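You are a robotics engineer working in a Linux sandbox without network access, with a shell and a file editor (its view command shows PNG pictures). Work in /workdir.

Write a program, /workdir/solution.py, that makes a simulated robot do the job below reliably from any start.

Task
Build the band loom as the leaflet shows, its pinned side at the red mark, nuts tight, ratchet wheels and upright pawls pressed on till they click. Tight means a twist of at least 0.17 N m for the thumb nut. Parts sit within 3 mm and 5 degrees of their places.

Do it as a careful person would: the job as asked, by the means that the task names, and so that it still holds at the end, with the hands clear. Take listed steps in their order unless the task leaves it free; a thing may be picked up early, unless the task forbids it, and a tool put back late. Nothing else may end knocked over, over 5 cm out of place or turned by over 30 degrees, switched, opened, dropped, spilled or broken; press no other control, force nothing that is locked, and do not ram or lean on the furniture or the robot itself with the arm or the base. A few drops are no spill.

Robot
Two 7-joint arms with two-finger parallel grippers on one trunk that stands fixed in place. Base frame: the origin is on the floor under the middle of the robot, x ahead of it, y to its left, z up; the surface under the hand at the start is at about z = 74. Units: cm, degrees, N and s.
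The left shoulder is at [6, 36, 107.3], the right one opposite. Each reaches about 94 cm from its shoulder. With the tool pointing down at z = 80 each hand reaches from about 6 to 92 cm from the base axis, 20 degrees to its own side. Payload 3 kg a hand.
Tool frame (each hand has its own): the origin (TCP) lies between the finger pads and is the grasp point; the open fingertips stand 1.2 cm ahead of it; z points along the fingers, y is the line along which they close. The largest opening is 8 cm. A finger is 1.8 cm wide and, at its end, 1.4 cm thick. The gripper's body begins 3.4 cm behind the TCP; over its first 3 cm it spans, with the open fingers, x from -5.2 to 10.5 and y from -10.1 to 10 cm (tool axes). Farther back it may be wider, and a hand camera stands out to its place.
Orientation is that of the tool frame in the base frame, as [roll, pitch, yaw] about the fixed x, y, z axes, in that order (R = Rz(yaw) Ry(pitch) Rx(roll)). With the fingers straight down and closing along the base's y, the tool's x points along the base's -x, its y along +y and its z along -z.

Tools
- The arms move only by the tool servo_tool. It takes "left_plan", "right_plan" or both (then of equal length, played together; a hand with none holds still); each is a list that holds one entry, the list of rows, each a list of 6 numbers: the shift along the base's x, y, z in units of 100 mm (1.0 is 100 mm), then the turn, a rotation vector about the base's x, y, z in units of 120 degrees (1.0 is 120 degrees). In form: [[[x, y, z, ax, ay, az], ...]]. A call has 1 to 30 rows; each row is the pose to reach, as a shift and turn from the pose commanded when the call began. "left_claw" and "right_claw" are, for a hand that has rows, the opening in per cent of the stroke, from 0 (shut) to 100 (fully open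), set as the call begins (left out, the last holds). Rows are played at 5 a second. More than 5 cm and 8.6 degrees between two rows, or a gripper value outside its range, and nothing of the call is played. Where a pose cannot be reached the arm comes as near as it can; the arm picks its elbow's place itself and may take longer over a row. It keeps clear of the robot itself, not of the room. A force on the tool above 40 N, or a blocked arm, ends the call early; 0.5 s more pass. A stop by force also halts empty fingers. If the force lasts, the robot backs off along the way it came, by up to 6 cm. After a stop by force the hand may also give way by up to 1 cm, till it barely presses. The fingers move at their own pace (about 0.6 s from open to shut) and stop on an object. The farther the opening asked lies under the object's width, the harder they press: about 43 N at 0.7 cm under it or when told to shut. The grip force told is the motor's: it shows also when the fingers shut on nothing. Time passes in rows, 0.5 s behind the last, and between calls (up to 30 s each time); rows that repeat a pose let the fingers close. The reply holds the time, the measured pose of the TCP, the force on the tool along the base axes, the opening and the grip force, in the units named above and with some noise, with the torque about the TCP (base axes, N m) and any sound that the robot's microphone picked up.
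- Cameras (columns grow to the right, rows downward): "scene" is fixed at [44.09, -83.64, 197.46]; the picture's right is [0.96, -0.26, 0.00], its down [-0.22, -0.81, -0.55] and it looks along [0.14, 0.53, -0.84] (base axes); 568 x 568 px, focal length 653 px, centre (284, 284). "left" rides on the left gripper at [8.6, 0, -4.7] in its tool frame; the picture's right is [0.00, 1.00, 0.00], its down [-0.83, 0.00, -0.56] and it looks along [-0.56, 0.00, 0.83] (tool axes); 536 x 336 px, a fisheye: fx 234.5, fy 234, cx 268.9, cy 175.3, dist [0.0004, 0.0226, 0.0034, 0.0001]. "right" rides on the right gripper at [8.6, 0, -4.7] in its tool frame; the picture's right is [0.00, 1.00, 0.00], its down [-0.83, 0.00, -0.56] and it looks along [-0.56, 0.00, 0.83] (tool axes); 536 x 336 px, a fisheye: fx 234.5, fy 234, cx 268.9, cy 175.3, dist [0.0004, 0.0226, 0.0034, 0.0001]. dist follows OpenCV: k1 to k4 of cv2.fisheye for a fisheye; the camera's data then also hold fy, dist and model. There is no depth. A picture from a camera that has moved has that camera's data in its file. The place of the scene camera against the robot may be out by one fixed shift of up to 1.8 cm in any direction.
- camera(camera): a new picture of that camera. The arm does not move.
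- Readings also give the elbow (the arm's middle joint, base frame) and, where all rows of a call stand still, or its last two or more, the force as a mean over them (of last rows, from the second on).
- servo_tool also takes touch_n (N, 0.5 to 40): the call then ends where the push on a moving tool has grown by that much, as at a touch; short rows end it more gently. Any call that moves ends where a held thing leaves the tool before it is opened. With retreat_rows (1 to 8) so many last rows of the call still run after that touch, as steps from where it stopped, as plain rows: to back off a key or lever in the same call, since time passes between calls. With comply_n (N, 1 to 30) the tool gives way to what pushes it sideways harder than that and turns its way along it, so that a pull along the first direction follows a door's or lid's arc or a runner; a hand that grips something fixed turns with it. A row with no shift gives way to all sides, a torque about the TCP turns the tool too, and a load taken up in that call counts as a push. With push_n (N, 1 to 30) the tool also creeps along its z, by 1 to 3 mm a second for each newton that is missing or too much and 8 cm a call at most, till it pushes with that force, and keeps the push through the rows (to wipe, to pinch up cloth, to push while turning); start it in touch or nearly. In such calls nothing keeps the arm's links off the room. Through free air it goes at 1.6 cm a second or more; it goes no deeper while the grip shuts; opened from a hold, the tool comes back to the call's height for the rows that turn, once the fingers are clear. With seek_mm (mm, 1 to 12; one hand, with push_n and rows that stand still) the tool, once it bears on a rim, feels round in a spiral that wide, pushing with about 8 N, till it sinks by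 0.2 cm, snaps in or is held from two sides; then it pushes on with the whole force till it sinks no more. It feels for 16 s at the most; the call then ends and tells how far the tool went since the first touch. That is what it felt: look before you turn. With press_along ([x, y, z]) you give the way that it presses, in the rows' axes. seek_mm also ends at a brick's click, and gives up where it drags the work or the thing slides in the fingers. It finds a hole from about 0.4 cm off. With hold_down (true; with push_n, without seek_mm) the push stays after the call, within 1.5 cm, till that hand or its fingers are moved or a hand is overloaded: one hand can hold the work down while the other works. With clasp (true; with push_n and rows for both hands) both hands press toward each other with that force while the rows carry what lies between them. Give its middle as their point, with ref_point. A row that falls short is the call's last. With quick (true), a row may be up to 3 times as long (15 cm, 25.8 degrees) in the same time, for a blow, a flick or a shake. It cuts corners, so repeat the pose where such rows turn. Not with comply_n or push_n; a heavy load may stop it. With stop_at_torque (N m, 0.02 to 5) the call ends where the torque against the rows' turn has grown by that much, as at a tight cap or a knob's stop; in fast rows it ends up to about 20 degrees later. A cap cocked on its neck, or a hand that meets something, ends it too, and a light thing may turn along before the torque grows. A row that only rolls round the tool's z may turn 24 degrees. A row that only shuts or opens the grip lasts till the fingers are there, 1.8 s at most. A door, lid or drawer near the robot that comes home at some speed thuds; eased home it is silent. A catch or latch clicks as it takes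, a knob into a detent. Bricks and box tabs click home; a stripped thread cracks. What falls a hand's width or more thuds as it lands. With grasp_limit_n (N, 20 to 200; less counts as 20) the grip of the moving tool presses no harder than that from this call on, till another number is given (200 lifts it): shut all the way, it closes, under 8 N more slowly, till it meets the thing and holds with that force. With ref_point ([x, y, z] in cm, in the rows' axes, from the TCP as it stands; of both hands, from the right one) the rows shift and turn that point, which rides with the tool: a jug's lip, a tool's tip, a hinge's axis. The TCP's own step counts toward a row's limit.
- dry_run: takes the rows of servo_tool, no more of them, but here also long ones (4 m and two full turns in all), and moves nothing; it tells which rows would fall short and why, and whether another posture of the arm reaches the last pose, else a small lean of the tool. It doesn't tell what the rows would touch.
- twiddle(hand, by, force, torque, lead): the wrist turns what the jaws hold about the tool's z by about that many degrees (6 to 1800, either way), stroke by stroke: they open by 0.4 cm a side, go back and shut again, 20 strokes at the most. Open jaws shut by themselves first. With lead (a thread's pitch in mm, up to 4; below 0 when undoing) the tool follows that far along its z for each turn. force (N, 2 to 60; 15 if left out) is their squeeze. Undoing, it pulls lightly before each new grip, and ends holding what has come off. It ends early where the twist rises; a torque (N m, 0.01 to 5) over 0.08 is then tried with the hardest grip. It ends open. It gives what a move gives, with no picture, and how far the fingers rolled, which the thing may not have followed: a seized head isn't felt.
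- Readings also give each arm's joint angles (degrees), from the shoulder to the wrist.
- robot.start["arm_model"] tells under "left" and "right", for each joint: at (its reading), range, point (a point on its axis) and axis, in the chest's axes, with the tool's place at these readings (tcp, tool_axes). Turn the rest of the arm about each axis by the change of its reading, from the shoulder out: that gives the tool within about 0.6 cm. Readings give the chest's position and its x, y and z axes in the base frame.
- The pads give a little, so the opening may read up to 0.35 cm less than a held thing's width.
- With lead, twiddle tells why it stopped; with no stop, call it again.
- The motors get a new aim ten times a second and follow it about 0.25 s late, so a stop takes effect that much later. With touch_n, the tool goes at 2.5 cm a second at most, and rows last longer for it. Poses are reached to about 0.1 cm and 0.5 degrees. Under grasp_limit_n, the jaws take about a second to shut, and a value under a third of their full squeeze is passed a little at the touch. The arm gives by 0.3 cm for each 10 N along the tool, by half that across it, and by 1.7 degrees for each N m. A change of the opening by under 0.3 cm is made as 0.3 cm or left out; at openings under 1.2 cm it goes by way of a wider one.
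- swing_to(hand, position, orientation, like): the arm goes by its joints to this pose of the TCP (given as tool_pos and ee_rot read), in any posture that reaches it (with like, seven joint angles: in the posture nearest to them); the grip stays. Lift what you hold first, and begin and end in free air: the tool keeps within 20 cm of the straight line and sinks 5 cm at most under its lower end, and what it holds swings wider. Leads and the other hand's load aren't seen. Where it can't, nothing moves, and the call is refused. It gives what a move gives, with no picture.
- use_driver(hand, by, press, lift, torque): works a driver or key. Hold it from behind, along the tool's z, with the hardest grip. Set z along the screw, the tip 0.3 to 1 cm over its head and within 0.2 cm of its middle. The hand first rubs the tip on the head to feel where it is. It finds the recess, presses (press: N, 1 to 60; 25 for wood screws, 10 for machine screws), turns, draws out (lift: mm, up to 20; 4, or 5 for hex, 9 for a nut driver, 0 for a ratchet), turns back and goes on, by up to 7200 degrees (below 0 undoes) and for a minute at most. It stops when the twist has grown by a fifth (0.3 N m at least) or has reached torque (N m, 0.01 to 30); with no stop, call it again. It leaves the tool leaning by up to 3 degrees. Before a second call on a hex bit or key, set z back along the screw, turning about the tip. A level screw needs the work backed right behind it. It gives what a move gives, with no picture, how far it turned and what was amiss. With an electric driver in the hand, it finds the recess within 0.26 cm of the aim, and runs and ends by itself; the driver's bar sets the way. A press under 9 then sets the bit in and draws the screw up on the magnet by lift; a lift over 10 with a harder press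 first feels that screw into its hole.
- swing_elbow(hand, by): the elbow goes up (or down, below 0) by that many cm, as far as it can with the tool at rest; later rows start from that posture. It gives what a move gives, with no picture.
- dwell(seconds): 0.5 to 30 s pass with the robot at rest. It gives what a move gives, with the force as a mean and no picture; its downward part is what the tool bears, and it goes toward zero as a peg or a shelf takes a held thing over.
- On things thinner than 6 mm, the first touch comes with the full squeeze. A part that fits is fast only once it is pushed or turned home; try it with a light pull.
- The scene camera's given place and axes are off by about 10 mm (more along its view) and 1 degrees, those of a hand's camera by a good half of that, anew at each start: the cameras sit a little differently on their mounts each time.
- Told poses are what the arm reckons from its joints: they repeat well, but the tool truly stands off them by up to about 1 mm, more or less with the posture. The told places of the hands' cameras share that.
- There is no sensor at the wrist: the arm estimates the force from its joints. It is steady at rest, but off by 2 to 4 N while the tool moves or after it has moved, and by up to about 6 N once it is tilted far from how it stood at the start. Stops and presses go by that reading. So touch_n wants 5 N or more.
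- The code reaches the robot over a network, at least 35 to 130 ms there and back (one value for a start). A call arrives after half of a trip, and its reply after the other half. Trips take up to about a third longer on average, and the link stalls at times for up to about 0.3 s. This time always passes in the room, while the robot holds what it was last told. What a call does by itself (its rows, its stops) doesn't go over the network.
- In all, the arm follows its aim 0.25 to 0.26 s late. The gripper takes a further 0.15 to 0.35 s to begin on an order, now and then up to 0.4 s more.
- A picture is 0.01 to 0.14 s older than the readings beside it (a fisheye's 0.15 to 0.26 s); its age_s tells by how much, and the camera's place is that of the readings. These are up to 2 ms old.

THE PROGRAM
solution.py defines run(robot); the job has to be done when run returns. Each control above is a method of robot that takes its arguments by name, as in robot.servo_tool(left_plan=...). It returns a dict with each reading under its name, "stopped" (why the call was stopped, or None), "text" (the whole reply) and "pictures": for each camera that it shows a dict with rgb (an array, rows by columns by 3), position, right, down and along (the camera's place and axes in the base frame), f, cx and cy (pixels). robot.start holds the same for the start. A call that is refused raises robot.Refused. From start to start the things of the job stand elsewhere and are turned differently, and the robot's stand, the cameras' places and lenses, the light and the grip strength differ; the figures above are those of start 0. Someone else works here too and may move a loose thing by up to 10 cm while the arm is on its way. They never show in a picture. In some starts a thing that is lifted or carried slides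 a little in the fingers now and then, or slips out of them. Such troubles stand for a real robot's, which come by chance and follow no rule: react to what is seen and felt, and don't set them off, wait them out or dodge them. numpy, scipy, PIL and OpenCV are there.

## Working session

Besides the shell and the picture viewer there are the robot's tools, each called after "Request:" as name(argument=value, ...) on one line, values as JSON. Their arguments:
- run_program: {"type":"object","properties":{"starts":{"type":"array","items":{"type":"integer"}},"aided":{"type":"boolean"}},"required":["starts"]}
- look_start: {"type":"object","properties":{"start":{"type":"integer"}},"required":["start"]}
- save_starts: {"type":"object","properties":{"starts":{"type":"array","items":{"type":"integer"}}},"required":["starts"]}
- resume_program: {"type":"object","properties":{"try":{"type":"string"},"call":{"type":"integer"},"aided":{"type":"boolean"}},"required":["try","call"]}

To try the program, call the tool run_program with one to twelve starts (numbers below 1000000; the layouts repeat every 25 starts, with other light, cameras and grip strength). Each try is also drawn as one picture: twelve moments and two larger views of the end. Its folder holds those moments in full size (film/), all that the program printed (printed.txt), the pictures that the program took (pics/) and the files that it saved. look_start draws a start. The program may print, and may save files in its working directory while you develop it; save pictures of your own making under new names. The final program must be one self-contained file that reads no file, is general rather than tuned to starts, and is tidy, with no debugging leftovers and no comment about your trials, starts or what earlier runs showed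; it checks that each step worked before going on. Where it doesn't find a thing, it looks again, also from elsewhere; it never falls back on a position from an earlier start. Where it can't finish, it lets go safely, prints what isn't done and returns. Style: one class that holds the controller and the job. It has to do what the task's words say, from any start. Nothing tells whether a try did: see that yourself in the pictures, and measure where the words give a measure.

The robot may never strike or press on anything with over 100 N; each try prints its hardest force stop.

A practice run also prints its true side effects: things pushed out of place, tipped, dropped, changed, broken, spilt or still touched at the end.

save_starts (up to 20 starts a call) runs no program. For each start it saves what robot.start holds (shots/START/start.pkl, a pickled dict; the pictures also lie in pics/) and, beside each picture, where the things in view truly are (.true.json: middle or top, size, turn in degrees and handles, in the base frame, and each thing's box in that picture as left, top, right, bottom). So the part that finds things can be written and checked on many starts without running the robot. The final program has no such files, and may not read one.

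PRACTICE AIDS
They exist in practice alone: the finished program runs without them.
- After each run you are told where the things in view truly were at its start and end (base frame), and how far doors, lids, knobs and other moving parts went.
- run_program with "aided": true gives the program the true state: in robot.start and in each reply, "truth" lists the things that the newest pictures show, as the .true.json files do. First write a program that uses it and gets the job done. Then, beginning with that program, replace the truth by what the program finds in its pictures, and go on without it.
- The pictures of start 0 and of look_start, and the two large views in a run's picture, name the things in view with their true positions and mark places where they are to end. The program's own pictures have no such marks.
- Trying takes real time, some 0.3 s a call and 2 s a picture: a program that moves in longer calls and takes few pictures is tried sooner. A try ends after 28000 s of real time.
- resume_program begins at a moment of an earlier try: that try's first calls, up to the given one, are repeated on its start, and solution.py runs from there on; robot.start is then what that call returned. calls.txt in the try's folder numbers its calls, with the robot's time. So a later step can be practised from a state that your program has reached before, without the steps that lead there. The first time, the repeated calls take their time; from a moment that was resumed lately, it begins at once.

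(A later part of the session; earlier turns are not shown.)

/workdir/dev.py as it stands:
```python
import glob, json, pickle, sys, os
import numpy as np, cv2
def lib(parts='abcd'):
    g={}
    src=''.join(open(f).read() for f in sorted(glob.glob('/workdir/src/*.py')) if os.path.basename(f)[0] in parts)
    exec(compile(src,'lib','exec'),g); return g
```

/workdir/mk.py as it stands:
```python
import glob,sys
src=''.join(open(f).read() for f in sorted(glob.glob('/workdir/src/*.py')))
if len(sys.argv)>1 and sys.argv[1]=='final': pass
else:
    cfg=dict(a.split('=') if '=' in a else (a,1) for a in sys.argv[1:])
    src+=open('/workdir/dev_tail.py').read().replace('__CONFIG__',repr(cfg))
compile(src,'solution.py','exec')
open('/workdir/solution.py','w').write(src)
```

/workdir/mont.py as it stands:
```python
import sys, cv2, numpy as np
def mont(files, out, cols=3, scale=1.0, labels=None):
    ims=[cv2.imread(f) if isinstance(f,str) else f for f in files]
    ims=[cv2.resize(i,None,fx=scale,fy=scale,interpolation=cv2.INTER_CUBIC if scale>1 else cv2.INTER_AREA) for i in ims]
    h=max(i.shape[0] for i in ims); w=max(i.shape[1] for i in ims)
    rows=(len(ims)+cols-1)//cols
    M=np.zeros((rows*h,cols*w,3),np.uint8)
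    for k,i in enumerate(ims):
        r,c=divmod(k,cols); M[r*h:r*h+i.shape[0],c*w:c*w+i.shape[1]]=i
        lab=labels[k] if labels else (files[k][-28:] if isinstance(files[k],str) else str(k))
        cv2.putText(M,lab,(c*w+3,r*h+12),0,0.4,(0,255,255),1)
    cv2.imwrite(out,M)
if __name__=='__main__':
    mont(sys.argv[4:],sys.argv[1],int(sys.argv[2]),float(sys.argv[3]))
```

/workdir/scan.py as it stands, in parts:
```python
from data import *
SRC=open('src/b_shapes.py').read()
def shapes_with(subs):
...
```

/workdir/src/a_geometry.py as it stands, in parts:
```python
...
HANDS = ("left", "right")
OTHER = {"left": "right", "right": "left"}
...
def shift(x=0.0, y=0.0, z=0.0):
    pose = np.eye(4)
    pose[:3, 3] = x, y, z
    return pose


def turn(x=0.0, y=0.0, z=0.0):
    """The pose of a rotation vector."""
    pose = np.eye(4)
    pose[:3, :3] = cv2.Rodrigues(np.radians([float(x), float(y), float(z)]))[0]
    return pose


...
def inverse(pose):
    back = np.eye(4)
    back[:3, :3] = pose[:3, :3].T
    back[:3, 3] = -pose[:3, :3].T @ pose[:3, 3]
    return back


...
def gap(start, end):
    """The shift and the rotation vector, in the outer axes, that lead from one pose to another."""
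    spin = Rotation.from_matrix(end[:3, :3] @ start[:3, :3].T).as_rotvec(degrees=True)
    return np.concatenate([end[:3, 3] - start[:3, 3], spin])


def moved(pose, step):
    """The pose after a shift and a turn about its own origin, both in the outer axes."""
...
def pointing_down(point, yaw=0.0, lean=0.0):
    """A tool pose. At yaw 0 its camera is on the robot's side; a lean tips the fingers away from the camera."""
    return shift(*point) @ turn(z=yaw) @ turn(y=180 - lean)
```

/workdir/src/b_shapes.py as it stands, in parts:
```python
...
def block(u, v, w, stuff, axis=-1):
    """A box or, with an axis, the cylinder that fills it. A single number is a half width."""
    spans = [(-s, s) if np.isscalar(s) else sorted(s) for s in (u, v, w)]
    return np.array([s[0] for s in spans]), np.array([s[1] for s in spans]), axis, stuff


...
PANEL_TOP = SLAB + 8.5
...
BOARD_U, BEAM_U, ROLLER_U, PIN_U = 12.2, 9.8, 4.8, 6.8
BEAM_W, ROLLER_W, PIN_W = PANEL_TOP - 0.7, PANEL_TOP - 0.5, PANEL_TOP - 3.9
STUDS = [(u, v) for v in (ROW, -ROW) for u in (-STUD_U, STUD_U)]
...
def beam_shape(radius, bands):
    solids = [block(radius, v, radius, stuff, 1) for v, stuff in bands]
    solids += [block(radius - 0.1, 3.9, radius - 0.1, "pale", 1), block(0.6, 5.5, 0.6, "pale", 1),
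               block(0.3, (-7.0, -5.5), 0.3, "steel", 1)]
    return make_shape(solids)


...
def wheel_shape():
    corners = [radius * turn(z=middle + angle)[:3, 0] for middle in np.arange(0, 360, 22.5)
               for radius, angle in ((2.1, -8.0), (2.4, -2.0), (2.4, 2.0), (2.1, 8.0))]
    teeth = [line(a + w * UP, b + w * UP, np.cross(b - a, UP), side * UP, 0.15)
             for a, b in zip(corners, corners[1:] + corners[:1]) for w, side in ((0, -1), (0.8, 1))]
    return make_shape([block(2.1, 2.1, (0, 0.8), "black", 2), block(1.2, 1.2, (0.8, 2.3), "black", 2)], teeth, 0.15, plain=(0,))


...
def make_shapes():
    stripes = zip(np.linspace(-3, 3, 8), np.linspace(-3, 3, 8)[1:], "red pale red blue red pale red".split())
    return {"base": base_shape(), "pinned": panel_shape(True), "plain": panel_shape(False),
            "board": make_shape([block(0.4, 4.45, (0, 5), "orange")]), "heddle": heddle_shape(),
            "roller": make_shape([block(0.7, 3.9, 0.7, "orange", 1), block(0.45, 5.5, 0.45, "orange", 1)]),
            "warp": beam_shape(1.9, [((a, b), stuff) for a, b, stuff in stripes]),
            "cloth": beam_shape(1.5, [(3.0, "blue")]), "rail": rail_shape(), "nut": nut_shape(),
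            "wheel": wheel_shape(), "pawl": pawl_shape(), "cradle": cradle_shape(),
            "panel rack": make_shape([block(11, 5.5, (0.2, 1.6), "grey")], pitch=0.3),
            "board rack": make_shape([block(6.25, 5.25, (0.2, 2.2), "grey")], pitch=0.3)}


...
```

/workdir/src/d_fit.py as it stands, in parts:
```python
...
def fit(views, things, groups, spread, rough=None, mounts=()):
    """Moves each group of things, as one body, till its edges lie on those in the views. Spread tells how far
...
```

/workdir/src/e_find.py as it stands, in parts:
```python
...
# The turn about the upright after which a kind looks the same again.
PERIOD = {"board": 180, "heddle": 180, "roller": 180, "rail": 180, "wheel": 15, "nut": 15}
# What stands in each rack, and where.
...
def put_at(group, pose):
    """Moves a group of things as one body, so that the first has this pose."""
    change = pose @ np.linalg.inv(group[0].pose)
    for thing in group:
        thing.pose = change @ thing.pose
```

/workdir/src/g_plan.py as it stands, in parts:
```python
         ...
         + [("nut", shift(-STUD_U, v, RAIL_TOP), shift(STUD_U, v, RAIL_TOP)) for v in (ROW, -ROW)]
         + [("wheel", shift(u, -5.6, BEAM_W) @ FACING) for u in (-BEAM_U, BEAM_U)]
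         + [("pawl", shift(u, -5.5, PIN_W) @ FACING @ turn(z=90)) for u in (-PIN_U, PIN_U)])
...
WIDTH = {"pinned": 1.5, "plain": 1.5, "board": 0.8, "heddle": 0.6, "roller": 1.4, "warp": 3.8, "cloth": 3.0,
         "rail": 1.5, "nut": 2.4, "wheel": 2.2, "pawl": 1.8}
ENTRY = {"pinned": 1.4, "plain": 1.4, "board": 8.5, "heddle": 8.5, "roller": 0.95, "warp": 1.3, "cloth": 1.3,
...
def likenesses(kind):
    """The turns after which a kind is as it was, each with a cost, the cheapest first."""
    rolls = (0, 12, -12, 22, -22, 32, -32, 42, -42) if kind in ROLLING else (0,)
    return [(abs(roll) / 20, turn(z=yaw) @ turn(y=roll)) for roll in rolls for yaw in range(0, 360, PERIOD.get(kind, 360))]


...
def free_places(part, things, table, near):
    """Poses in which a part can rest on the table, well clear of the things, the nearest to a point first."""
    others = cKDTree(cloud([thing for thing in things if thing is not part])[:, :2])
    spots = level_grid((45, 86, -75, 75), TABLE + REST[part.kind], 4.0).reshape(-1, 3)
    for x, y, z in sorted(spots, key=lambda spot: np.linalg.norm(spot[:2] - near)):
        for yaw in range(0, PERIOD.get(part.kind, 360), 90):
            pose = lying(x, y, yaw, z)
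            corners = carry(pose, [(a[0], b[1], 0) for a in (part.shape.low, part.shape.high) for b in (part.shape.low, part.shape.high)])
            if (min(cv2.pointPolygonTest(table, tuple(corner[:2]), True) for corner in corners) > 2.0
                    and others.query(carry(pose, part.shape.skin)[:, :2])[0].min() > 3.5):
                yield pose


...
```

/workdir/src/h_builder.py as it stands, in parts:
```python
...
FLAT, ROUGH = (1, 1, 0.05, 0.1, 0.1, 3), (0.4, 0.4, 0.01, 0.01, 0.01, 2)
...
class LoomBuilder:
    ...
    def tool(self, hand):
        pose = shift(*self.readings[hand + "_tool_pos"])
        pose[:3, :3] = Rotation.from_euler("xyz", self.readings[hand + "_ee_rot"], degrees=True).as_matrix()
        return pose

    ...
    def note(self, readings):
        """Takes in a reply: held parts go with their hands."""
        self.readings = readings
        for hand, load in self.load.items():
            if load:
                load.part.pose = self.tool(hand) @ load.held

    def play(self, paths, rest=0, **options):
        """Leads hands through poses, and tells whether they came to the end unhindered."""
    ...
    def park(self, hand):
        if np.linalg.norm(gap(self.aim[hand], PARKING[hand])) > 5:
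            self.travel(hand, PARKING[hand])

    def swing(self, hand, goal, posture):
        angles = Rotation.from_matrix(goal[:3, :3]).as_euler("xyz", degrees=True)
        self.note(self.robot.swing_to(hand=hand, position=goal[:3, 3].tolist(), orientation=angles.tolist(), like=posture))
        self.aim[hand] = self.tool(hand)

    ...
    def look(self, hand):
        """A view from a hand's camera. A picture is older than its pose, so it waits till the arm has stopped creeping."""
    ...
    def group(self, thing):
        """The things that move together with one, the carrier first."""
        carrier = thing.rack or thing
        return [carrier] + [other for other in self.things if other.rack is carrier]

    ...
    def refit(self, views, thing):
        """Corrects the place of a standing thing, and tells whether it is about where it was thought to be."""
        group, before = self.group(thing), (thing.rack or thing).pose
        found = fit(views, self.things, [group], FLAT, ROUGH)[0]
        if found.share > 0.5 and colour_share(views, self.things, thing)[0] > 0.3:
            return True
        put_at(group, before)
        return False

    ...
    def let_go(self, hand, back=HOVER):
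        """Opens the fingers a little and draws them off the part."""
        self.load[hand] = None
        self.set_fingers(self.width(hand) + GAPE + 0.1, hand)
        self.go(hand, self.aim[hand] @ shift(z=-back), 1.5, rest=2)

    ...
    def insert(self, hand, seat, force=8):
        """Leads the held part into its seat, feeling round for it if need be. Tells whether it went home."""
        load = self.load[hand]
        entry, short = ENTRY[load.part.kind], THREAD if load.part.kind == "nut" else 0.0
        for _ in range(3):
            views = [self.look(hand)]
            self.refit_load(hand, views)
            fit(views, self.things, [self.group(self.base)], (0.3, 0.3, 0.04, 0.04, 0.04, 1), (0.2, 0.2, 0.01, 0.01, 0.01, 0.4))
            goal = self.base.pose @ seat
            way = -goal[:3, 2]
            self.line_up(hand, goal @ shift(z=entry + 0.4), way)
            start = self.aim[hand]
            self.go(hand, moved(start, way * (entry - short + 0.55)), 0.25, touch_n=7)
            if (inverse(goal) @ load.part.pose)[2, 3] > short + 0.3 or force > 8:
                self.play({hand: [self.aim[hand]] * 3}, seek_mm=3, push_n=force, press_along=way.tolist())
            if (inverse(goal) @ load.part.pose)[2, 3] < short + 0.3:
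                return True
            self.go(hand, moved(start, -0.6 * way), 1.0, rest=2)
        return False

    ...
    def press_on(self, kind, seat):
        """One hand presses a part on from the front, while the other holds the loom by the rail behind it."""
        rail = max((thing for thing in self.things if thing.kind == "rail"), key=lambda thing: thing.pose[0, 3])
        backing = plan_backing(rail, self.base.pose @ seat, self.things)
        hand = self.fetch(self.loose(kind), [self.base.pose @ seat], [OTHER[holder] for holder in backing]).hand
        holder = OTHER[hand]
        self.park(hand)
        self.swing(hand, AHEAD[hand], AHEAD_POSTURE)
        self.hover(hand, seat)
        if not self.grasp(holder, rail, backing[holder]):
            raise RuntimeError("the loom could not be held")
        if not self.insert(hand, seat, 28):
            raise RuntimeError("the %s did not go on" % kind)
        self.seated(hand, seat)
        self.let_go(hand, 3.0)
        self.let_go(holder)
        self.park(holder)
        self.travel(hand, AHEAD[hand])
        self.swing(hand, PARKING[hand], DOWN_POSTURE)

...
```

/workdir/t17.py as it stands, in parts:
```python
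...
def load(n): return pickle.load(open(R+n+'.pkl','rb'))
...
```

View /workdir/v/a.jpg

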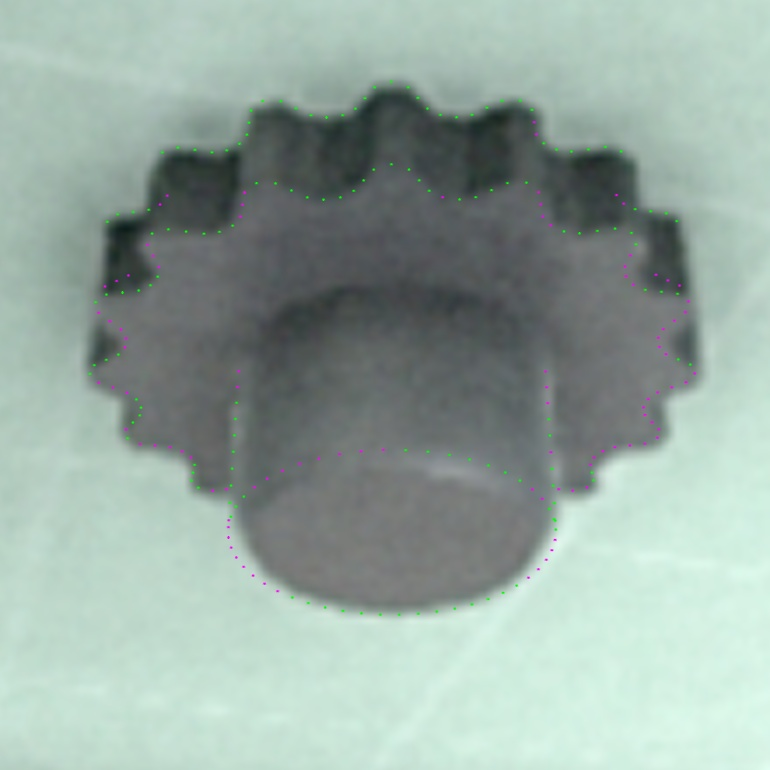

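```bash
cd /workdir && python3 - <<'EOF'
p='src/b_shapes.py'; s=open(p).read()
s=s.replace("((2.1, -8.0), (2.4, -2.0), (2.4, 2.0), (2.1, 8.0))","((2.15, -9.0), (2.4, -2.0), (2.4, 2.0), (2.15, 9.0))")
s=s.replace('block(2.1, 2.1, (0, 0.8), "black", 2), block(1.2, 1.2, (0.8, 2.3), "black", 2)], teeth, 0.15, plain=(0,))','block(2.15, 2.15, (0, 0.8), "black", 2), block(1.18, 1.18, (0.8, 2.3), "black", 2)], teeth, 0.15, plain=(0,))')
open(p,'w').write(s)
p='src/e_find.py'; s=open(p).read()
s=s.replace('"wheel": 15,','"wheel": 22.5,')
open(p,'w').write(s)
p='src/g_plan.py'; s=open(p).read()
s=s.replace('for yaw in range(0, 360, PERIOD.get(kind, 360))]','for yaw in np.arange(0, 360, PERIOD.get(kind, 360))]')
s=s.replace('for yaw in range(0, PERIOD.get(part.kind, 360), 90):','for yaw in np.arange(0, PERIOD.get(part.kind, 360), 90):')
s=s.replace('"wheel": 2.2,','"wheel": 2.4,')
open(p,'w').write(s)
p='src/d_fit.py'; s=open(p).read()
s+='''

def best_fit(views, things, group, starts, spread, rough):
    """Fits a group from each of some poses, and keeps the fit that finds the most edges."""
    tries = []
    for start in starts:
        put_at(group, start)
        tries.append((fit(views, things, [group], spread, rough)[0], group[0].pose))
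    found, pose = max(tries, key=lambda pair: pair[0].share)
    put_at(group, pose)
    return found
'''
open(p,'w').write(s)
p='src/h_builder.py'; s=open(p).read()
s=s.replace('''        found = fit(views, self.things, [group], FLAT, ROUGH)[0]
        if found.share''','''        phases = (0, 7.5, -7.5) if group[0].kind == "wheel" else (0,)
        found = best_fit(views, self.things, group, [before @ turn(z=phase) for phase in phases], FLAT, ROUGH)
        if found.share''')
open(p,'w').write(s)
EOF
python3 mk.py save verbose text from=022_start0/ck_13.pkl until=14
```

```text
(no output)
```

Request:
resume_program(try="022_start0", call=594)

```text
start 0: the program ran to its end; ended at 1349 s after 30 calls; force stops 0; side effects: none; picture: runs/024_start0/film.png
truly, at the start (base frame, cm): loom base middle [72.5, -10.0, 80.5], turned -90.0 degrees; pinned side panel middle [72.3, 11.2, 79.3], turned -1.0 degrees; plain side panel middle [72.4, 17.8, 79.3], turned 179.0 degrees; end board middle [77.9, 38.6, 76.9], turned -91.0 degrees; end board middle [77.8, 33.9, 76.9], turned -91.0 degrees; rigid heddle middle [77.7, 28.9, 82.2], turned -91.0 degrees; warp beam middle [70.6, -32.0, 76.9], turned -98.0 degrees; guide roller middle [69.6, -44.0, 76.9], turned -98.0 degrees; top rail middle [54.9, -3.0, 74.6], turned -89.0 degrees; cloth beam middle [69.8, -38.0, 76.9], turned -98.0 degrees; guide roller middle [68.9, -49.0, 76.9], turned -98.0 degrees; top rail middle [61.4, -9.1, 74.6], turned -86.0 degrees; ratchet wheel middle [86.9, -21.6, 75.1], turned -8.0 degrees; pawl middle [56.0, 25.8, 74.6], turned 6.0 degrees; ratchet wheel middle [88.0, -45.1, 75.1], turned -48.0 degrees; pawl middle [67.1, 33.0, 74.6], turned -54.0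 degrees
truly, at the end (base frame, cm): loom base middle [59.8, -8.6, 80.5], turned -92.0 degrees; pinned side panel middle [54.5, -8.5, 79.5], turned -92.0 degrees; plain side panel middle [64.5, -8.7, 79.5], turned 88.0 degrees; end board middle [59.4, -20.9, 78.5], turned 88.0 degrees; end board middle [60.1, 3.5, 78.5], turned 88.0 degrees; rigid heddle middle [59.7, -8.6, 83.8], turned -91.0 degrees; warp beam middle [59.5, 1.2, 83.7], turned -92.0 degrees; guide roller middle [59.5, -13.4, 83.9], turned -91.0 degrees; top rail middle [55.0, -8.5, 85.1], turned -92.0 degrees; cloth beam middle [58.8, -18.4, 83.7], turned -92.0 degrees; guide roller middle [59.8, -3.9, 83.9], turned -91.0 degrees; top rail middle [64.5, -8.8, 85.1], turned -92.0 degrees; ratchet wheel middle [53.4, 1.4, 83.7], turned 88.0 degrees; pawl middle [56.0, 25.8, 74.6], turned 6.0 degrees; ratchet wheel middle [88.0, -45.1, 75.1], turned -48.0 degrees; pawl middle [67.1, 33.0, 74.6], turned -54.0 degrees
lock detected. Setting third angle to zero since it is not possible to uniquely determine all angles.
  {"nut": self.screw_down, "wheel": self.press_on, "pawl": self.press_on}.get(kind, self.set_in)(kind, *seats)
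   #604 swing_to {'hand': 'right', 'position': [54.0, -8.0, 104.0], 'orientation': [180.0, -89.99999999999999, 0.0], 'like': [45, 5, 0, 145, -130, 68, -18]} stop=- r p[54.01, -7.97, 103.97] F[-0.6, -0.1, 0.2] w2.27
   #606 servo_tool {'left_claw': 32.5} stop=- l p[64.06, -2.31, 90.57] F[-0.2, -0.6, 2.5] w2.64
   #608 fit3 base share 0.85 n948 step [0.03, -0.14, -0.02, -0.14, 0.01, 0.02]
   #608 colour rail 0.87 n237
   #610 servo_tool {'touch_n': 9} stop=- l p[63.96, -2.46, 86.14] F[0.0, 1.0, 2.5] w2.64
   #611 servo_tool {'left_claw': 0.0} stop=- l p[64.0, -2.38, 86.13] F[1.1, 1.5, 2.4] w1.43
   #613 fit4 held wheel share 0.76 n82 step [0.04, -0.01, -0.15, 0.0, 0.21, -0.06]
   #613 fit5 base share 0.82 n1145 step [-0.02, -0.06, -0.06, 0.0, -0.02, 0.02]
   #615 lined up in 2: miss [0.048, -0.01, 0.005, 0.135, 0.225, -0.054]
   #616 servo_tool {'touch_n': 7} stop=stopped in row 5 (right hand): the force on the tool changed by as much as was asked; the commanded pose now lies on the row's line, as far along as the tool got r p[50.14, 1.06, 83.75] F[0.1, -0.9, 0.5] w2.27
   #616 TEXT stopped in row 5 (right hand): the force on the tool changed by as much as was asked; the commanded pose now lies on the row's line, as far along as the tool got
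   #617 servo_tool {'seek_mm': 3, 'push_n': 28, 'press_along': [0.9999962680376917, -0.0022244775063978797, 0.0015860676266731479]} stop=stopped in row 3 (right hand): it sank and bears again, or is held from two sides; the commanded pose is now the measured one r p[52.18, 1.44, 83.57] F[-0.3, -0.4, 0.1] w2.27
   #617 TEXT the right tool went since the first touch: [2.04, 0.33, -0.17] | heard: snap | stopped in row 3 (right hand): it sank and bears again, or is held from two sides; the commanded pose is now the measured one
   seated wheel off [-0.4, -0.17, -0.87]
   #618 servo_tool {'right_claw': 43.375} stop=- r p[52.19, 1.44, 83.57] F[0.6, -0.6, 0.6] w3.45
   #620 servo_tool {'left_claw': 32.87500000000001} stop=- l p[64.64, -2.35, 86.15] F[-0.5, 0.2, 0.9] w2.62
   #624 swing_to {'hand': 'right', 'position': [48.0, -47.0, 105.0], 'orientation': [180.0, 1.2722218725854067e-14, 180.0], 'like': [-6, -18, -6, 140, -3, 58, -10]} stop=- r p[47.98, -47.01, 104.99] F[1.3, 0.1, 1.2] w3.45
== 14: call 624 t=1349 cpu=2
```

```bash
cd /workdir && python3 mont.py v/a.jpg 2 0.75 runs/024_start0/fit_613_4_0.jpg runs/024_start0/fit_613_5_0.jpg runs/024_start0/fit_608_3_0.jpg runs/024_start0/film/08*.png; ls runs/024_start0/film
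```

```text
00_1282s.png
01_1282s.png
02_1282s.png
03_1282s.png
04_1282s.png
05_1282s.png
06_1349s.png
07_1349s.png
08_1349s.png
09_1349s.png
10_1349s.png
11_1349s.png
```

View /workdir/v/a.jpg

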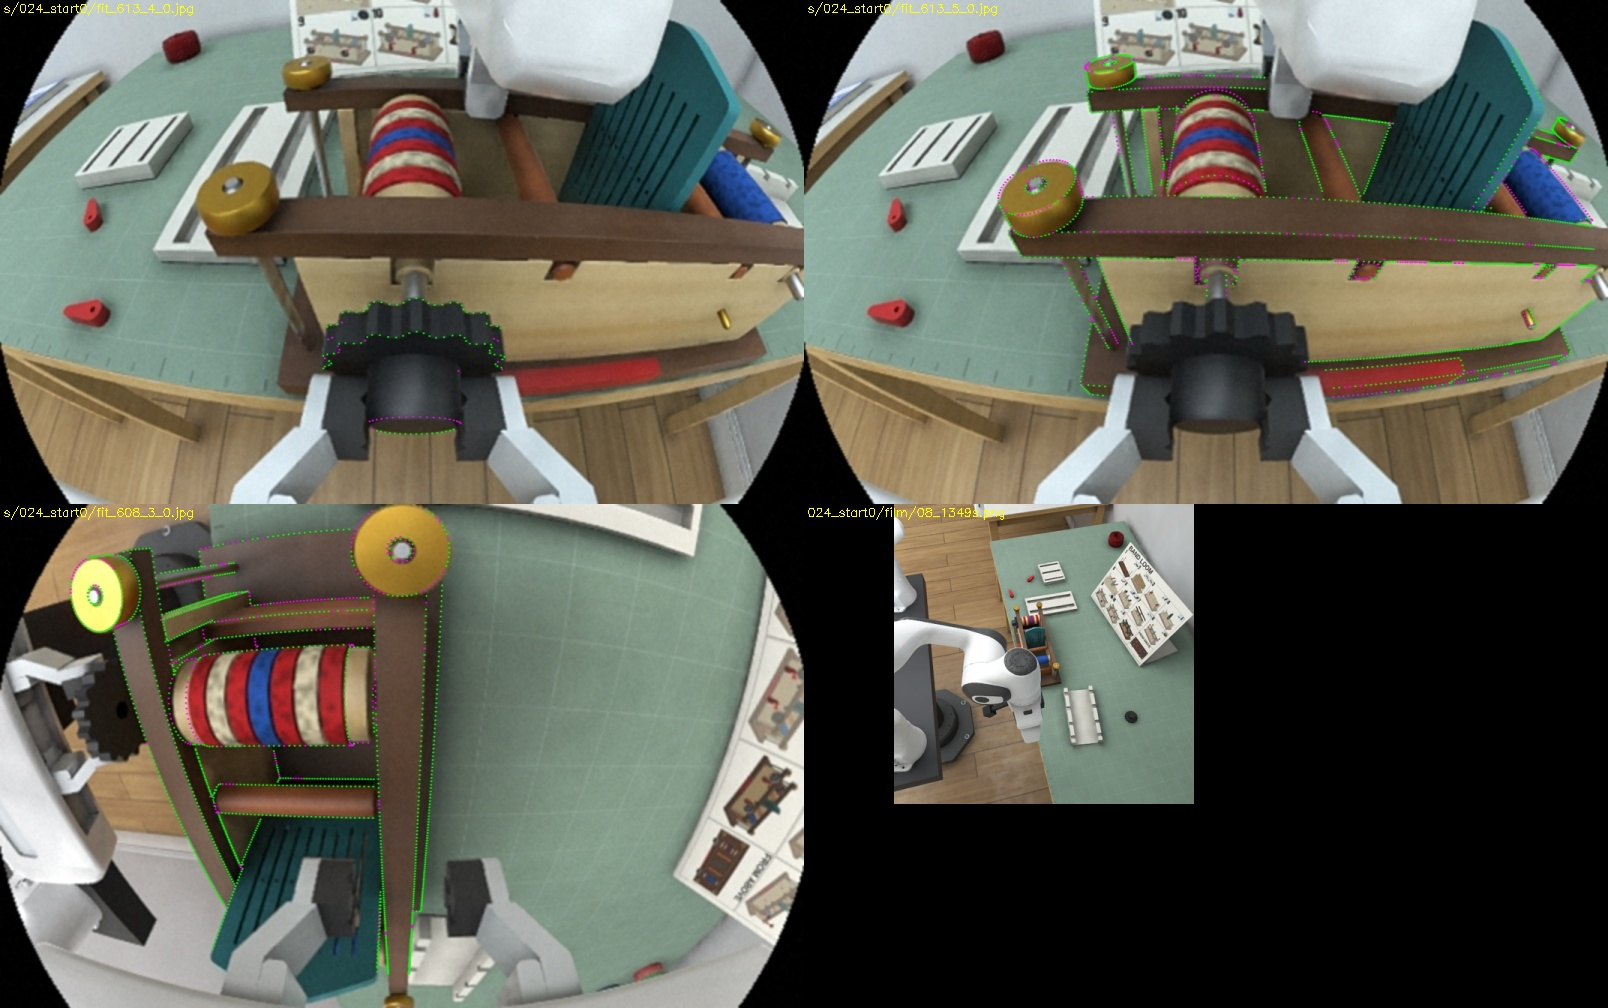

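```bash
cd /workdir && python3 - <<'EOF'
p='src/b_shapes.py'; s=open(p).read()
s=s.replace("PANEL_TOP - 0.7, PANEL_TOP - 0.5, PANEL_TOP - 3.9","PANEL_TOP - 0.77, PANEL_TOP - 0.55, PANEL_TOP - 3.9")
s=s.replace('block(0.6, 5.5, 0.6, "pale", 1)','block(0.5, 5.5, 0.5, "pale", 1)').replace('block(0.45, 5.5, 0.45, "orange", 1)','block(0.4, 5.5, 0.4, "orange", 1)')
open(p,'w').write(s)
p='src/g_plan.py'; s=open(p).read()
s=s.replace("shift(u, -5.6, BEAM_W)","shift(u, -5.55, BEAM_W)")
open(p,'w').write(s)
p='src/h_builder.py'; s=open(p).read()
s=s.replace('''                self.play({hand: [self.aim[hand]] * 3}, seek_mm=3, push_n=force, press_along=way.tolist())
            if (inverse(goal) @ load.part.pose)[2, 3] < short + 0.3:''','''                holder = self.tool(OTHER[hand])
                self.play({hand: [self.aim[hand]] * 3}, seek_mm=3, push_n=force, press_along=way.tolist())
                given = gap(holder, self.tool(OTHER[hand]))[:3] * (1, 1, 0)
                put_at(self.group(self.base), moved(self.base.pose, given))
                self.aim[OTHER[hand]] = moved(self.aim[OTHER[hand]], given)
            if (inverse(self.base.pose @ seat) @ load.part.pose)[2, 3] < short + 0.3:''')
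s=s.replace('''        self.let_go(holder)
        self.park(holder)''','''        self.let_go(holder)
        self.refit([self.look(side) for side in HANDS], self.base)
        self.park(holder)''')
s=s.replace("self.insert(hand, seat, 28)","self.insert(hand, seat, 30)")
s=s.replace('''    def swing(self, hand, goal, posture):
        angles = Rotation.from_matrix(goal[:3, :3]).as_euler("xyz", degrees=True)
        self.note(self.robot.swing_to(hand=hand, position=goal[:3, 3].tolist(), orientation=angles.tolist(), like=posture))''','''    def swing(self, hand, goal, posture):
        """Goes by the joints to a pose whose fingers close along y."""
        pitch = np.degrees(np.arctan2(goal[0, 2], goal[0, 0]))
        self.note(self.robot.swing_to(hand=hand, position=goal[:3, 3].tolist(), orientation=[0, pitch, 0], like=posture))''')
open(p,'w').write(s)
EOF
python3 - <<'EOF'
import sys; sys.path.insert(0,'/workdir')
import dev; globals().update(dev.lib('a'))
print(pointing_down((0,0,0)).round(2)[:3,:3]); print(pointing_down((0,0,0),180,-90).round(2)[:3,:3])
EOF
```

```text
[[-1.  0.  0.]
 [ 0.  1.  0.]
 [-0.  0. -1.]]
[[ 0. -0.  1.]
 [-0. -1. -0.]
 [ 1.  0. -0.]]
```

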